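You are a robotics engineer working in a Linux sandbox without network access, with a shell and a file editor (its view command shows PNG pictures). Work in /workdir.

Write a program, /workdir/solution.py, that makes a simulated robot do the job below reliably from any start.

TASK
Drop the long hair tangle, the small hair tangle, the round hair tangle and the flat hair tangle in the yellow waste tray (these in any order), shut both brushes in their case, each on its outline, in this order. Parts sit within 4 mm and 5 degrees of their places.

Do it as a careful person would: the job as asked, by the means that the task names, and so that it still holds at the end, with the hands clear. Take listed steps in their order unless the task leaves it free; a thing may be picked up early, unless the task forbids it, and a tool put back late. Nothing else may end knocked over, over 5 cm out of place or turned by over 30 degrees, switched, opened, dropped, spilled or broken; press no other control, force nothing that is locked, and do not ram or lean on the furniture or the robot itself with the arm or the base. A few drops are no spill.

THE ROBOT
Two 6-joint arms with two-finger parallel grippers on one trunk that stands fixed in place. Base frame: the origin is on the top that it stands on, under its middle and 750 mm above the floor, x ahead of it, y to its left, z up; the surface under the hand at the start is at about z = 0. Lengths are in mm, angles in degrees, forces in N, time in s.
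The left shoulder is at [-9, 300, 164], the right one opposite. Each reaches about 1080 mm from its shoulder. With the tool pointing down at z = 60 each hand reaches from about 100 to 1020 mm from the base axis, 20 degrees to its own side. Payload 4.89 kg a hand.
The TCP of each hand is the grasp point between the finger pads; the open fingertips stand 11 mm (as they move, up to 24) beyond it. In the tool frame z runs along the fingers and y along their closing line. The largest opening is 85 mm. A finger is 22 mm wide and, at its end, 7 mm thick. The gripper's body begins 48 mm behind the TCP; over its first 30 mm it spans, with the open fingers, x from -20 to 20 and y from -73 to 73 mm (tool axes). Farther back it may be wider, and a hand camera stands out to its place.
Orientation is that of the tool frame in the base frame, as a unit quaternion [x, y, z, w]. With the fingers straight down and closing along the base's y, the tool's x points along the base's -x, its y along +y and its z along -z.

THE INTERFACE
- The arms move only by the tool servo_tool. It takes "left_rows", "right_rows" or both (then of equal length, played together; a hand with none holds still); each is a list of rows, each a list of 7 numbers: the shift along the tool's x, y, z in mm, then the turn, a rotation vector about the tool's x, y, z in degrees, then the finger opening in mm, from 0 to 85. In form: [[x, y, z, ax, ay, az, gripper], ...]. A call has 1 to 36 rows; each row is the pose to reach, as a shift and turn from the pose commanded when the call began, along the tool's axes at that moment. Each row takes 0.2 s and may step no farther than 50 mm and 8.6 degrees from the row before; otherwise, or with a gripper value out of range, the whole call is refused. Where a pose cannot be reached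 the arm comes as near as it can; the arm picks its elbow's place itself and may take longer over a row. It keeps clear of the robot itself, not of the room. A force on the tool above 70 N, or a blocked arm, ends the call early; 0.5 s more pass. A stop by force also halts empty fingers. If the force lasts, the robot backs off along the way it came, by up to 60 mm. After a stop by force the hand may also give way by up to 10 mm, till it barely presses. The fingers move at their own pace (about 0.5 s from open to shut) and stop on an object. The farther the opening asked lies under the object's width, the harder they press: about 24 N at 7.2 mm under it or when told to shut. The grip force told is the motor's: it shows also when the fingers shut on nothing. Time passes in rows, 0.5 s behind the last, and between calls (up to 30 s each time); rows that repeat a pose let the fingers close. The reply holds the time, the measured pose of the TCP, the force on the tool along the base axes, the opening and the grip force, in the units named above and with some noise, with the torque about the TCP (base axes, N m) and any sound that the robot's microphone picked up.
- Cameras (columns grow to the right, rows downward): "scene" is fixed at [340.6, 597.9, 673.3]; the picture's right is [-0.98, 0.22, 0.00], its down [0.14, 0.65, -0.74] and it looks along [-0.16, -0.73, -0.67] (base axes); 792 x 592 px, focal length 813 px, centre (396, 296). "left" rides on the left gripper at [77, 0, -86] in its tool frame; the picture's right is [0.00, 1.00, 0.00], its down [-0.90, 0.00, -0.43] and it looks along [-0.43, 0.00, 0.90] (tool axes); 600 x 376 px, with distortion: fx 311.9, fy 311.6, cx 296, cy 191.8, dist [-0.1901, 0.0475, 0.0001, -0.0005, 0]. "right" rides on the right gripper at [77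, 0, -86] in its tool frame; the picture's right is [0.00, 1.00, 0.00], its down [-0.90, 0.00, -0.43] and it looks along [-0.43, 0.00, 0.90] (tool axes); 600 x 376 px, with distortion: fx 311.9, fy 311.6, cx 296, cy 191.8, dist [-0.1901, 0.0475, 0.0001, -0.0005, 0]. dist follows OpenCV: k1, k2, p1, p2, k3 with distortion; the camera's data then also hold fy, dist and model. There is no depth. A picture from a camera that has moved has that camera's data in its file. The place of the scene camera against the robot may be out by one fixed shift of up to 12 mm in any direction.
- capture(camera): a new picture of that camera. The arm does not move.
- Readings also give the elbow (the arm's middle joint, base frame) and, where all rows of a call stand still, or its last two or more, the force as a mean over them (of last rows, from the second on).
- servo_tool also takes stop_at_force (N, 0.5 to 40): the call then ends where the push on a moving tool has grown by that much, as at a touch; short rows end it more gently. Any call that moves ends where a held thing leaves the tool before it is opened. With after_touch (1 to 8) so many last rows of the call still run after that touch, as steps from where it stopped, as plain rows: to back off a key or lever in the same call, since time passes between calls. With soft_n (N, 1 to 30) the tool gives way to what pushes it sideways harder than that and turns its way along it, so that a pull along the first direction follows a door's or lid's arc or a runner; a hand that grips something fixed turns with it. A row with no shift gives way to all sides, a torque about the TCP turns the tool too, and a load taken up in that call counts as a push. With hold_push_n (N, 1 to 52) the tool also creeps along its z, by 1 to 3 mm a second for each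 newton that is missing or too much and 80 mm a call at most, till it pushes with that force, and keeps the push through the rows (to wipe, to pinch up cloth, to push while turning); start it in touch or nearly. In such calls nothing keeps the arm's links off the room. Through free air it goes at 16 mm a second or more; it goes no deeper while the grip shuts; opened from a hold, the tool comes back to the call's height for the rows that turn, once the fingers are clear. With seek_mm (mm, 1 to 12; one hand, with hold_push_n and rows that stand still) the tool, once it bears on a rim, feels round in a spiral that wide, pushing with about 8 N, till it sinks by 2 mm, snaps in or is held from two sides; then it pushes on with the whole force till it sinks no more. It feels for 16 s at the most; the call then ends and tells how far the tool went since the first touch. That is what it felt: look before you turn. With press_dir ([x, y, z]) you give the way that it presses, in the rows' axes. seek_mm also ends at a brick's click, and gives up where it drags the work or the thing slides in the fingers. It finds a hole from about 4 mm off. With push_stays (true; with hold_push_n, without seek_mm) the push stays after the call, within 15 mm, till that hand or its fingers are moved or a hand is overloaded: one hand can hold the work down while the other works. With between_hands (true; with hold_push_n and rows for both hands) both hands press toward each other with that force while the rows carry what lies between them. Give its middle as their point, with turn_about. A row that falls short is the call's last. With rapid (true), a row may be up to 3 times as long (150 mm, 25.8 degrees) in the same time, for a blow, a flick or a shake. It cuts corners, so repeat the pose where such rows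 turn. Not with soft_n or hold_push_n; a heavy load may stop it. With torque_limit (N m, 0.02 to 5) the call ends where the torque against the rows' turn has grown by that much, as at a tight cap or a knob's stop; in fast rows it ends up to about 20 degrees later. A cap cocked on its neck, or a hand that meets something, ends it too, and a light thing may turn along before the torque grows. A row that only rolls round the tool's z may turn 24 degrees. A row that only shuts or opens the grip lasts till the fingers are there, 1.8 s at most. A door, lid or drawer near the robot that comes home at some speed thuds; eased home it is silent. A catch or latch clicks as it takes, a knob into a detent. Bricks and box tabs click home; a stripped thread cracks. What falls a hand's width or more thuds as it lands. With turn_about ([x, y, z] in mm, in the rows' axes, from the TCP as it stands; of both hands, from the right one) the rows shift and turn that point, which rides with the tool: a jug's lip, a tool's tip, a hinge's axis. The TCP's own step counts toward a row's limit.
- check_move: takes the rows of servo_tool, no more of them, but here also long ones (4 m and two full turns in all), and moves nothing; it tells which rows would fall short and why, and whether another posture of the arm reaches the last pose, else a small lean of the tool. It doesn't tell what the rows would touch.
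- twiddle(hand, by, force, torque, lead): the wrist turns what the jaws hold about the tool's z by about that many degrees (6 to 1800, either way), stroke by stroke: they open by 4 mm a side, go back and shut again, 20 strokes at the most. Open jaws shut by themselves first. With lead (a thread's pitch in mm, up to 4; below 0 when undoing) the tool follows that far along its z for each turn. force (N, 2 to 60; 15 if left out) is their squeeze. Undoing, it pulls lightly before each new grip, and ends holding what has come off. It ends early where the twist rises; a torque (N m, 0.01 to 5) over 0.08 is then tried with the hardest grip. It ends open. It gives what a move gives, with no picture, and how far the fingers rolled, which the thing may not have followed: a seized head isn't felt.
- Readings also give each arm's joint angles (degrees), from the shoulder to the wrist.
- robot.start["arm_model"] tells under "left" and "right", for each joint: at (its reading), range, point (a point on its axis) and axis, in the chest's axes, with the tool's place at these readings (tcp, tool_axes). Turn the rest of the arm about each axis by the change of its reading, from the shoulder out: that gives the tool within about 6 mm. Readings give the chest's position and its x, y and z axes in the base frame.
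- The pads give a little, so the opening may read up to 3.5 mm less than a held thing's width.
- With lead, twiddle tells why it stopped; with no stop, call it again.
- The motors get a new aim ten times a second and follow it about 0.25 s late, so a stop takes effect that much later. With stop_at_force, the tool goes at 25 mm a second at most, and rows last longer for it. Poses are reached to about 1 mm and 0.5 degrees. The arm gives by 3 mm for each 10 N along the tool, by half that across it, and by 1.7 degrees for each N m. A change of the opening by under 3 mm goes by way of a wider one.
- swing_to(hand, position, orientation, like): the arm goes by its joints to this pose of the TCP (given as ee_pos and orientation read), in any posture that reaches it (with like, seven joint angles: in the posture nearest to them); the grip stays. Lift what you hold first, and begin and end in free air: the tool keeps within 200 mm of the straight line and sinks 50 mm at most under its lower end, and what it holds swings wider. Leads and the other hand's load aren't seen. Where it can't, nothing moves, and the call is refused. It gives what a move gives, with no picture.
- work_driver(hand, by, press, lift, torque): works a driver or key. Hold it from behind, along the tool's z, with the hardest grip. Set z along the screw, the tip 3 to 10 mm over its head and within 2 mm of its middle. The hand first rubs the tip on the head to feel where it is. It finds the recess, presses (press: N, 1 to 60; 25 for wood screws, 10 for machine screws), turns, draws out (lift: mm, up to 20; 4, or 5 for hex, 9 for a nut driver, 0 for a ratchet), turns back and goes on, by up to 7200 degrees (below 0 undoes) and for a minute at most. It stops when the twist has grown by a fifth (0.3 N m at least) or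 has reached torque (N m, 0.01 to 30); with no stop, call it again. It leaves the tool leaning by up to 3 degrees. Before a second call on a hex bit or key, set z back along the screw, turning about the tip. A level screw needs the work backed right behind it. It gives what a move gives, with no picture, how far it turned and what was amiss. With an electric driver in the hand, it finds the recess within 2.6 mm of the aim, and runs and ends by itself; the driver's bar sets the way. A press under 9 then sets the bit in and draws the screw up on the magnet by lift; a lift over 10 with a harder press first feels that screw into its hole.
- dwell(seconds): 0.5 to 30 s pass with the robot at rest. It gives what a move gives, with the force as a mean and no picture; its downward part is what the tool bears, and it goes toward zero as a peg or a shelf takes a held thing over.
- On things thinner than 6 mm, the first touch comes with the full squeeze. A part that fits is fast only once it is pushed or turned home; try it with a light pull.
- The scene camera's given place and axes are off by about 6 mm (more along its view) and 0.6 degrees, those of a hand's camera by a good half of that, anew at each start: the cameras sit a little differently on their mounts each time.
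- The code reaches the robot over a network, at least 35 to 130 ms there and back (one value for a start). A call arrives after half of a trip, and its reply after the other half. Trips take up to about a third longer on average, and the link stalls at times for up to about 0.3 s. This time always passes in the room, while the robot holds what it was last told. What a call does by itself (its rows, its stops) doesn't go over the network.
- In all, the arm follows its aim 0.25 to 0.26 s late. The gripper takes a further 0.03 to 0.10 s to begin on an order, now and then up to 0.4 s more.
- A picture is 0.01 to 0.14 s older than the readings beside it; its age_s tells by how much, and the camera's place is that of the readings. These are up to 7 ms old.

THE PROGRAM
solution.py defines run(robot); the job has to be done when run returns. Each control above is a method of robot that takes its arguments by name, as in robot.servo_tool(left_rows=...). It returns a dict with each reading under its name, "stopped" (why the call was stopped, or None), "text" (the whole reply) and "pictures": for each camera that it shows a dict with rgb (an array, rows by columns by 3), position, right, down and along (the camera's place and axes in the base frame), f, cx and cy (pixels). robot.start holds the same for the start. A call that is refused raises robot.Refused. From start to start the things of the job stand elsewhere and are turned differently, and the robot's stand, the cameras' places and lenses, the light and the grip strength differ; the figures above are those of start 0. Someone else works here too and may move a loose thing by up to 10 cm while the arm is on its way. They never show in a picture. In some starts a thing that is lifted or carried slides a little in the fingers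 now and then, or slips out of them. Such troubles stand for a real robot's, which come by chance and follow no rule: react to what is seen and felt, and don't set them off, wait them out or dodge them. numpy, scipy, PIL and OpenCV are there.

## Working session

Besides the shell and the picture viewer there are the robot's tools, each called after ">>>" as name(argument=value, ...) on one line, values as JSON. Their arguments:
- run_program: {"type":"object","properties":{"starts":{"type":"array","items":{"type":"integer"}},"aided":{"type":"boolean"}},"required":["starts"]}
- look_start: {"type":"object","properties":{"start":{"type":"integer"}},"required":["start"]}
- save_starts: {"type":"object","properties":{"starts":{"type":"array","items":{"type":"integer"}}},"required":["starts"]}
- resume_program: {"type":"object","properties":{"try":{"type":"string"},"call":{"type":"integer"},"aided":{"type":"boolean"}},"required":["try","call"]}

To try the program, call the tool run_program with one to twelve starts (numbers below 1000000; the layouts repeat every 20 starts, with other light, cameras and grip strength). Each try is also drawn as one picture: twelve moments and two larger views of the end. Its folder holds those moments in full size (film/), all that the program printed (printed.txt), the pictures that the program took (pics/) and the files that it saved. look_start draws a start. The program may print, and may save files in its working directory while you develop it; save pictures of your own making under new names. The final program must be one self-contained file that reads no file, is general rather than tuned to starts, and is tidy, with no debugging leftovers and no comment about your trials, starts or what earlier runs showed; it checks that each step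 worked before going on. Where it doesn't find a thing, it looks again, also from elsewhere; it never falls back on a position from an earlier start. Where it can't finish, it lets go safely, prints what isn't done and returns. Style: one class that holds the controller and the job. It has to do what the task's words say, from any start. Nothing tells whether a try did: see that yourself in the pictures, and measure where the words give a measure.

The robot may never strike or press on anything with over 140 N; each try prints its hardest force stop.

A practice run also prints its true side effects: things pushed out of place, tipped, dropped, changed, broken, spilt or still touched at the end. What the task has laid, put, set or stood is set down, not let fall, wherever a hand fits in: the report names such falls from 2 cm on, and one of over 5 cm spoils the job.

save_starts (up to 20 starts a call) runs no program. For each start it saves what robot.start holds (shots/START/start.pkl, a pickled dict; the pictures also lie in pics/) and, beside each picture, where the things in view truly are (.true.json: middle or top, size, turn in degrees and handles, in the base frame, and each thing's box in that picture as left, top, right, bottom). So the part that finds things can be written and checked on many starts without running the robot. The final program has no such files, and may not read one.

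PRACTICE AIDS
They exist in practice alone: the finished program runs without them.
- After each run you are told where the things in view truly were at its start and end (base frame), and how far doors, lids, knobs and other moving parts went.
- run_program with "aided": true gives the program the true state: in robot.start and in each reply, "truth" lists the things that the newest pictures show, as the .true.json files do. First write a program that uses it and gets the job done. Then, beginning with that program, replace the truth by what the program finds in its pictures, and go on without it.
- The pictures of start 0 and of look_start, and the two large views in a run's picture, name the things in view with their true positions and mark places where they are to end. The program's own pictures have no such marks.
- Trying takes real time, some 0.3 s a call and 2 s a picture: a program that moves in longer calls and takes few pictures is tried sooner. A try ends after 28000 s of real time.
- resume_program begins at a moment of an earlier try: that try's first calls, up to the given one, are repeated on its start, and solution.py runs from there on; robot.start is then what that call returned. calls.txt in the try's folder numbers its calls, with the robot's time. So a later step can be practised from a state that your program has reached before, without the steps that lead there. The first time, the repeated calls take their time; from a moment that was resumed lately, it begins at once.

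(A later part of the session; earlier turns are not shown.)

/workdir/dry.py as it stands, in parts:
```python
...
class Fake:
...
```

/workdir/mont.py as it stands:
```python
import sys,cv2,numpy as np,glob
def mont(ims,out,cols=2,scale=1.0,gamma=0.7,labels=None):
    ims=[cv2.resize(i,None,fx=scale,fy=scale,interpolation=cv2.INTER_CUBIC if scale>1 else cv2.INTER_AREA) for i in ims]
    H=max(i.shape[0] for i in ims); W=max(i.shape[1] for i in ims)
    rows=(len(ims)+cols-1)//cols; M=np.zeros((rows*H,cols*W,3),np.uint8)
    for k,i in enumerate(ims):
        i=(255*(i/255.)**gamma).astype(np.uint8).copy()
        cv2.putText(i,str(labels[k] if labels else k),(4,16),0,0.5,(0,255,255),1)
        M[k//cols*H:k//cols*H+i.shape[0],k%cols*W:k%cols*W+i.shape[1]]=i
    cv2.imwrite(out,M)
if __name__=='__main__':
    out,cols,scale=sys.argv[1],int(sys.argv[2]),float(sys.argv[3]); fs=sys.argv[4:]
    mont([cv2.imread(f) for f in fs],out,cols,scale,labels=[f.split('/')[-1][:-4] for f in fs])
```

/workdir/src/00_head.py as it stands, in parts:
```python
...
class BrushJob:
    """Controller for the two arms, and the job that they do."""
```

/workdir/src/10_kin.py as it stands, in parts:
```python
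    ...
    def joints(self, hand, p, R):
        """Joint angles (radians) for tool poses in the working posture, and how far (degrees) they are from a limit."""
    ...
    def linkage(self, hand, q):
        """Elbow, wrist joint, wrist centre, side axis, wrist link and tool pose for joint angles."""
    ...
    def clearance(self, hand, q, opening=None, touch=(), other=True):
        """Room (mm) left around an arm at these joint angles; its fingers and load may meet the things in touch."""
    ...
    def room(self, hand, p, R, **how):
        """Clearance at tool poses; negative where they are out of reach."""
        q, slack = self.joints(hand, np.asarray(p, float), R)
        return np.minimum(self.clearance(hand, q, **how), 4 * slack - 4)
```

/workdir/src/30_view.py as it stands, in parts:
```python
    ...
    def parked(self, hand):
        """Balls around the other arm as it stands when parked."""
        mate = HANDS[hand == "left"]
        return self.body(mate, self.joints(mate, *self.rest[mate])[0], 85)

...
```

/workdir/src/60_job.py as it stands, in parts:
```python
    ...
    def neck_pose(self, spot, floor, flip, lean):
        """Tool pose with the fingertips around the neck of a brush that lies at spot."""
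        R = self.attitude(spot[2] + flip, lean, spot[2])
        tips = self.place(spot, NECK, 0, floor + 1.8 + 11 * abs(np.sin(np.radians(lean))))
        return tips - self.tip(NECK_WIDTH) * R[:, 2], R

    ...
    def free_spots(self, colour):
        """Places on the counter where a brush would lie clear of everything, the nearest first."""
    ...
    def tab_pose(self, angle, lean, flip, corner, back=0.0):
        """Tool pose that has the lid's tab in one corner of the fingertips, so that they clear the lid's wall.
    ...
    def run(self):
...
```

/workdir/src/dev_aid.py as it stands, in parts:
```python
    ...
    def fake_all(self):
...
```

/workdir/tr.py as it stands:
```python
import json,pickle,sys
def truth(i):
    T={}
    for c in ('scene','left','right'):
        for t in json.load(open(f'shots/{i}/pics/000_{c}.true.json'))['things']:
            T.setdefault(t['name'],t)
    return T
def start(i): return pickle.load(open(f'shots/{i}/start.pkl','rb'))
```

```bash
cd /workdir; sleep 10; cat /tmp/d1; cat > dbg.py <<'E'
import sys,numpy as np,itertools
sys.argv=sys.argv[:1]
exec(open('dry.py').read().split('for i in map')[0])
def job(i):
    r=Fake(i); b=S.BrushJob(r); r.job=b; b.fake_all(); return b
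E
python3 - <<'E'
exec(open('/workdir/dbg.py').read())
b=job(3); print(b.things,b.wall)
for hand in S.HANDS:
  for flip in (0,1):
    print(hand,flip,[ (l,round(float(b.room(hand,*b.tab_pose(176,l,flip,1),opening=56,touch=('case','counter'),other=b.parked(hand))))) for l in (36,24,12,0,-12,-24,-36,-48)])
    print('   82',[ (l,round(float(b.room(hand,*b.tab_pose(82,l,flip,1),opening=56,touch=('case','counter'),other=b.parked(hand))))) for l in (36,24,12,0,-12,-24,-36,-48)])
    print('   0',[ (l,round(float(b.room(hand,*b.tab_pose(0,l,flip,-1),opening=56,touch=('case','counter'),other=b.parked(hand))))) for l in (36,24,12,0,-12,-24,-36,-48)])
b=job(13); print(b.things,b.wall)
print([ (h,f,l,round(float(b.room(h,*b.neck_pose(b.things['mint'],0,f,l),opening=36,touch=('mint','counter','case'),other=b.parked(h))))) for h in S.HANDS for f in (0,180) for l in (0,12,-12,25,-25)])
print(len(b.free_spots('mint')))
E
```

```text
1 ok calls 129 t 349 cpu 18 ["grip ('right', 0, 0)", "grip ('right', 0, 0)", 'lid right True (36, -40) (34, -12)']
3 no hand can follow the lid['run780', 'shut_lid746', 'plan_lid737'] calls 110 t 282 cpu 14 ["grip ('right', 0, 0)", "grip ('right', 0, 0)"]
5 ok calls 131 t 354 cpu 15 ["grip ('right', 0, 0)", "grip ('right', 0, 0)", 'lid left False (-24, -40) (34, -36)']
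7 ok calls 128 t 345 cpu 20 ["grip ('right', 0, 0)", "grip ('right', 0, 0)", 'lid left True (12, -40) (34, -4)']
9 no clear way for the left hand['run773', 'clean695', 'pluck649', 'hold_down622', 'travel330', 'route314'] calls 37 t 109 cpu 64 []
11 ok calls 126 t 335 cpu 27 ["grip ('right', 0, -12)", "grip ('right', 0, 0)", 'lid right False (0, -40) (34, -4)']
15 ok calls 142 t 378 cpu 19 ['shift mint [ 477. -185.   -2.] [ 425. -175.    0.]', "grip ('right', 0, 12)", "grip ('right', 0, 0)", "grip ('right', 0, 0)", 'lid left False (-12, -40) (34, -24)']
17 ok calls 136 t 351 cpu 16 ['shift mint [ 259. -481.   -1.] [ 405. -475.    0.]', "grip ('right', 0, -12)", "grip ('right', 0, 0)", "grip ('right', 0, 0)", 'lid right False (36, -40) (34, -36)']
19 ok calls 127 t 330 cpu 13 ["grip ('right', 0, 0)", "grip ('right', 0, 0)", 'lid left False (36, -40) (34, -24)']
{'mint': array([ 353., -213.,    0.]), 'pink': array([ 385., -297.,   -8.]), 'case': array([330.        ,   6.        ,  -7.64040676]), 'tray': array([ 407., -473.,  -62.])} 640
left 0 [(36, -44), (24, -45), (12, -34), (0, -21), (-12, -9), (-24, 0), (-36, 9), (-48, -2)]
   82 [(36, 78), (24, 91), (12, 102), (0, 111), (-12, 112), (-24, 92), (-36, 71), (-48, 50)]
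   0 [(36, 26), (24, 29), (12, 31), (0, 32), (-12, 33), (-24, 34), (-36, 13), (-48, -29)]
left 1 [(36, -44), (24, -45), (12, -34), (0, -21), (-12, -9), (-24, 0), (-36, 9), (-48, 14)]
   82 [(36, 78), (24, 91), (12, 102), (0, 111), (-12, 118), (-24, 124), (-36, 128), (-48, 116)]
   0 [(36, 26), (24, 29), (12, 31), (0, 32), (-12, 33), (-24, 34), (-36, 13), (-48, -29)]
right 0 [(36, -44), (24, -45), (12, -34), (0, -21), (-12, -9), (-24, 0), (-36, 9), (-48, -2)]
   82 [(36, 71), (24, 85), (12, 99), (0, 111), (-12, 121), (-24, 129), (-36, 124), (-48, 93)]
   0 [(36, 26), (24, 29), (12, 31), (0, 32), (-12, 33), (-24, 34), (-36, 13), (-48, -29)]
right 1 [(36, -44), (24, -45), (12, -34), (0, -21), (-12, -9), (-24, 0), (-36, 9), (-48, 14)]
   82 [(36, 71), (24, 85), (12, 99), (0, 111), (-12, 121), (-24, 129), (-36, 135), (-48, 126)]
   0 [(36, 26), (24, 29), (12, 31), (0, 32), (-12, 33), (-24, 34), (-36, 13), (-48, -29)]
{'mint': array([ 296., -359.,   19.]), 'pink': array([ 411., -519.,   22.]), 'case': array([ 319.        , -119.        ,   50.72684726]), 'tray': array([ 434., -694., -117.])} 635
[('left', 0, 0, -22), ('left', 0, 12, -53), ('left', 0, -12, -27), ('left', 0, 25, -72), ('left', 0, -25, -12), ('left', 180, 0, -23), ('left', 180, 12, -53), ('left', 180, -12, -7), ('left', 180, 25, -72), ('left', 180, -25, -3), ('right', 0, 0, -3), ('right', 0, 12, -30), ('right', 0, -12, -2), ('right', 0, 25, -87), ('right', 0, -25, -3), ('right', 180, 0, -3), ('right', 180, 12, -30), ('right', 180, -12, -2), ('right', 180, 25, -87), ('right', 180, -25, -3)]
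62
```

```bash
cd /workdir; python3 mont.py v/a.png 2 1.0 shots/3/pics/*scene.png shots/9/pics/*scene.png shots/13/pics/*scene.png shots/10/pics/*scene.png; cat geo.py
```

```text
import numpy as np,cv2
def proj(p,P):
    P=np.asarray(P,float); M=np.array([p['right'],p['down'],p['along']]); c=(P-p['position'])@M.T
    x,y=c[...,0]/c[...,2],c[...,1]/c[...,2]
    if 'dist' in p:
        k1,k2,p1,p2,k3=p['dist']; r=x*x+y*y; f=1+k1*r+k2*r*r+k3*r**3
        x,y=x*f+2*p1*x*y+p2*(r+2*x*x),y*f+p1*(r+2*y*y)+2*p2*x*y
    return np.stack([p['f']*x+p['cx'],p.get('fy',p['f'])*y+p['cy']],-1)
def ortho(p,x0,x1,y0,y1,res,z=0):
    xs=np.arange(x0,x1,res); ys=np.arange(y0,y1,res); X,Y=np.meshgrid(xs,ys,indexing='ij')
    P=np.stack([X,Y,np.full_like(X,z,dtype=float)],-1); uv=proj(p,P).astype(np.float32)
    c=(P-p['position'])@np.array([p['right'],p['down'],p['along']]).T
    uv[(c[...,2]<1)|(np.hypot(c[...,0],c[...,1])>1.5*c[...,2])]=-10
    return cv2.remap(p['rgb'],uv[...,0],uv[...,1],cv2.INTER_LINEAR)
def plane(p,o,a,b,ar,br,res,grid=0):
    A,Bb=np.meshgrid(np.arange(*ar,res),np.arange(*br,res)); P=np.array(o,float)+A[...,None]*np.array(a,float)+Bb[...,None]*np.array(b,float)
    uv=proj(p,P).astype(np.float32); im=cv2.remap(p['rgb'],uv[...,0],uv[...,1],cv2.INTER_CUBIC)[...,::-1].copy()
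    if grid:
        im=(255*(im/255.)**0.6).astype(np.uint8); ov=im.copy()
        for v in range(int(np.ceil(ar[0]/grid))*grid,int(ar[1]),grid):
            x=int((v-ar[0])/res); cv2.line(ov,(x,0),(x,9999),(0,0,255) if v==0 else (0,160,255),1); cv2.putText(im,str(v),(x+1,im.shape[0]-3),0,0.33,(255,0,0),1)
        for v in range(int(np.ceil(br[0]/grid))*grid,int(br[1]),grid):
            x=int((v-br[0])/res); cv2.line(ov,(0,x),(9999,x),(0,0,255) if v==0 else (0,160,255),1); cv2.putText(im,str(v),(0,x-1),0,0.33,(255,0,0),1)
        im=cv2.addWeighted(im,.75,ov,.25,0)
    return im
def ray(p,uv):
    K=np.array([[p['f'],0,p['cx']],[0,p.get('fy',p['f']),p['cy']],[0,0,1]])
    n=cv2.undistortPointsIter(np.array(uv,float).reshape(-1,1,2),K,np.array(p.get('dist',[0,0,0,0,0]),float),None,None,(3,50,1e-9)).reshape(-1,2)
    d=np.c_[n,np.ones(len(n))]@np.array([p['right'],p['down'],p['along']]); return d/np.linalg.norm(d,axis=1)[:,None]
def tri(obs):
    A=np.zeros((3,3));b=np.zeros(3)
    for p,uv in obs:
        d=ray(p,uv)[0]; M=np.eye(3)-np.outer(d,d); A+=M; b+=M@p['position']
    return np.linalg.solve(A,b)
```

View /workdir/v/a.png

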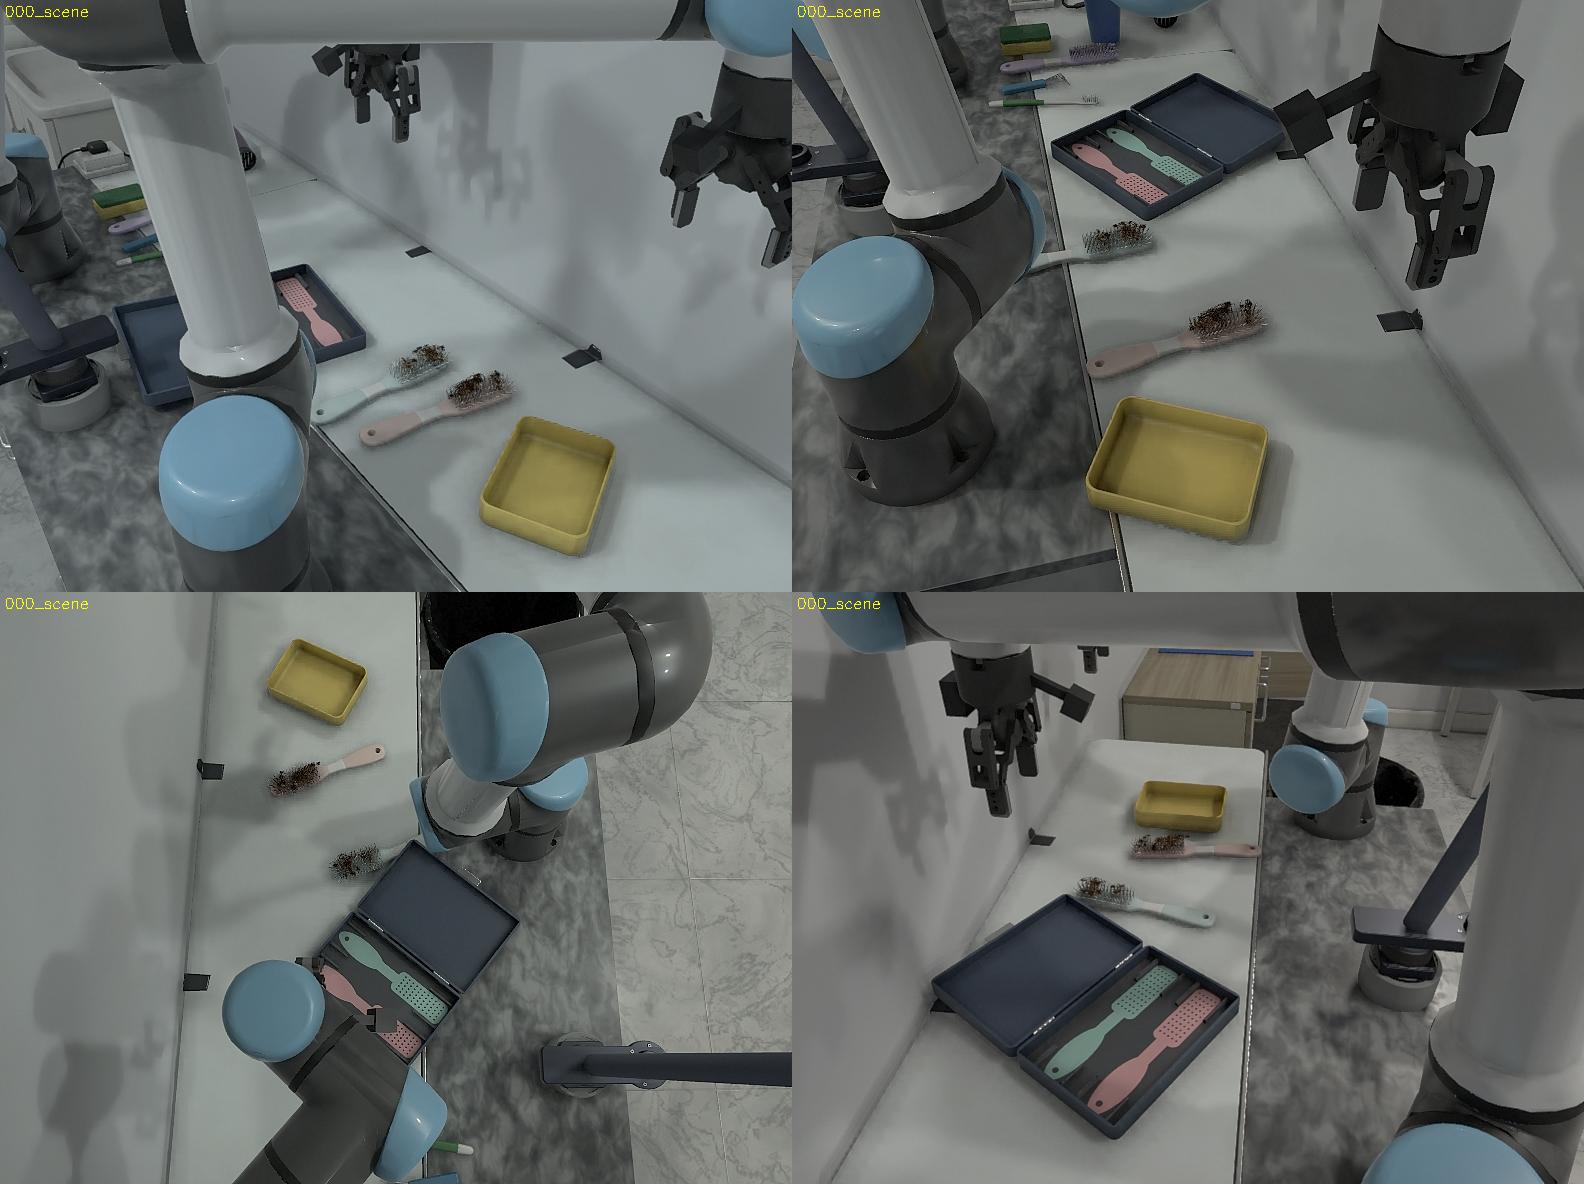

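```bash
cd /workdir; python3 - <<'E'
exec(open('/workdir/dbg.py').read())
b=job(9); print(b.things,b.wall)
try:
  with contextlib.redirect_stdout(io.StringIO()) as o: b.run()
except S.Trouble as e:
  print([l for l in o.getvalue().split('\n') if 'pluck' in l])
  import traceback
  tb=e.__traceback__
  while tb.tb_next: tb=tb.tb_next
  L=tb.tb_frame.f_locals; print(np.degrees(L['ends']).round(),L['end_room'],L['end_places'],L['postures'], b.aim['right'][0])
  q=L['ends'][1]; print(b.joints('left',*b.linkage('left',q)[5:])[1], b.clearance('left',q,0,other=False))
  print(np.degrees(b.limits['left']))
E
```

```text
{'mint': array([ 253., -159.,    5.]), 'pink': array([ 355., -349.,    9.]), 'case': array([ 378.        ,   37.        , -150.74309701]), 'tray': array([ 315., -522., -119.])} 645
['pluck mint 79.39662709122916 [-64.  18. -90.] 180', 'pluck mint 39.93494366641748 [-80.  30. -75.] 180']
[[ -2. -20.  95.  75.  90.  -2.]
 [ 64.  17. 125. 172.  84. 170.]] [110.99193531  61.56217783] [[ 400.          300.          420.        ]
 [ 172.69006006 -163.67962143   99.61140461]] None [ 360. -680.  330.]
4.831299287866535 61.56217782649114
[[-170.  170.]
 [ -95.  112.]
 [   2.  164.]
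 [ -66.  273.]
 [-170.  170.]
 [-175.  175.]]
```

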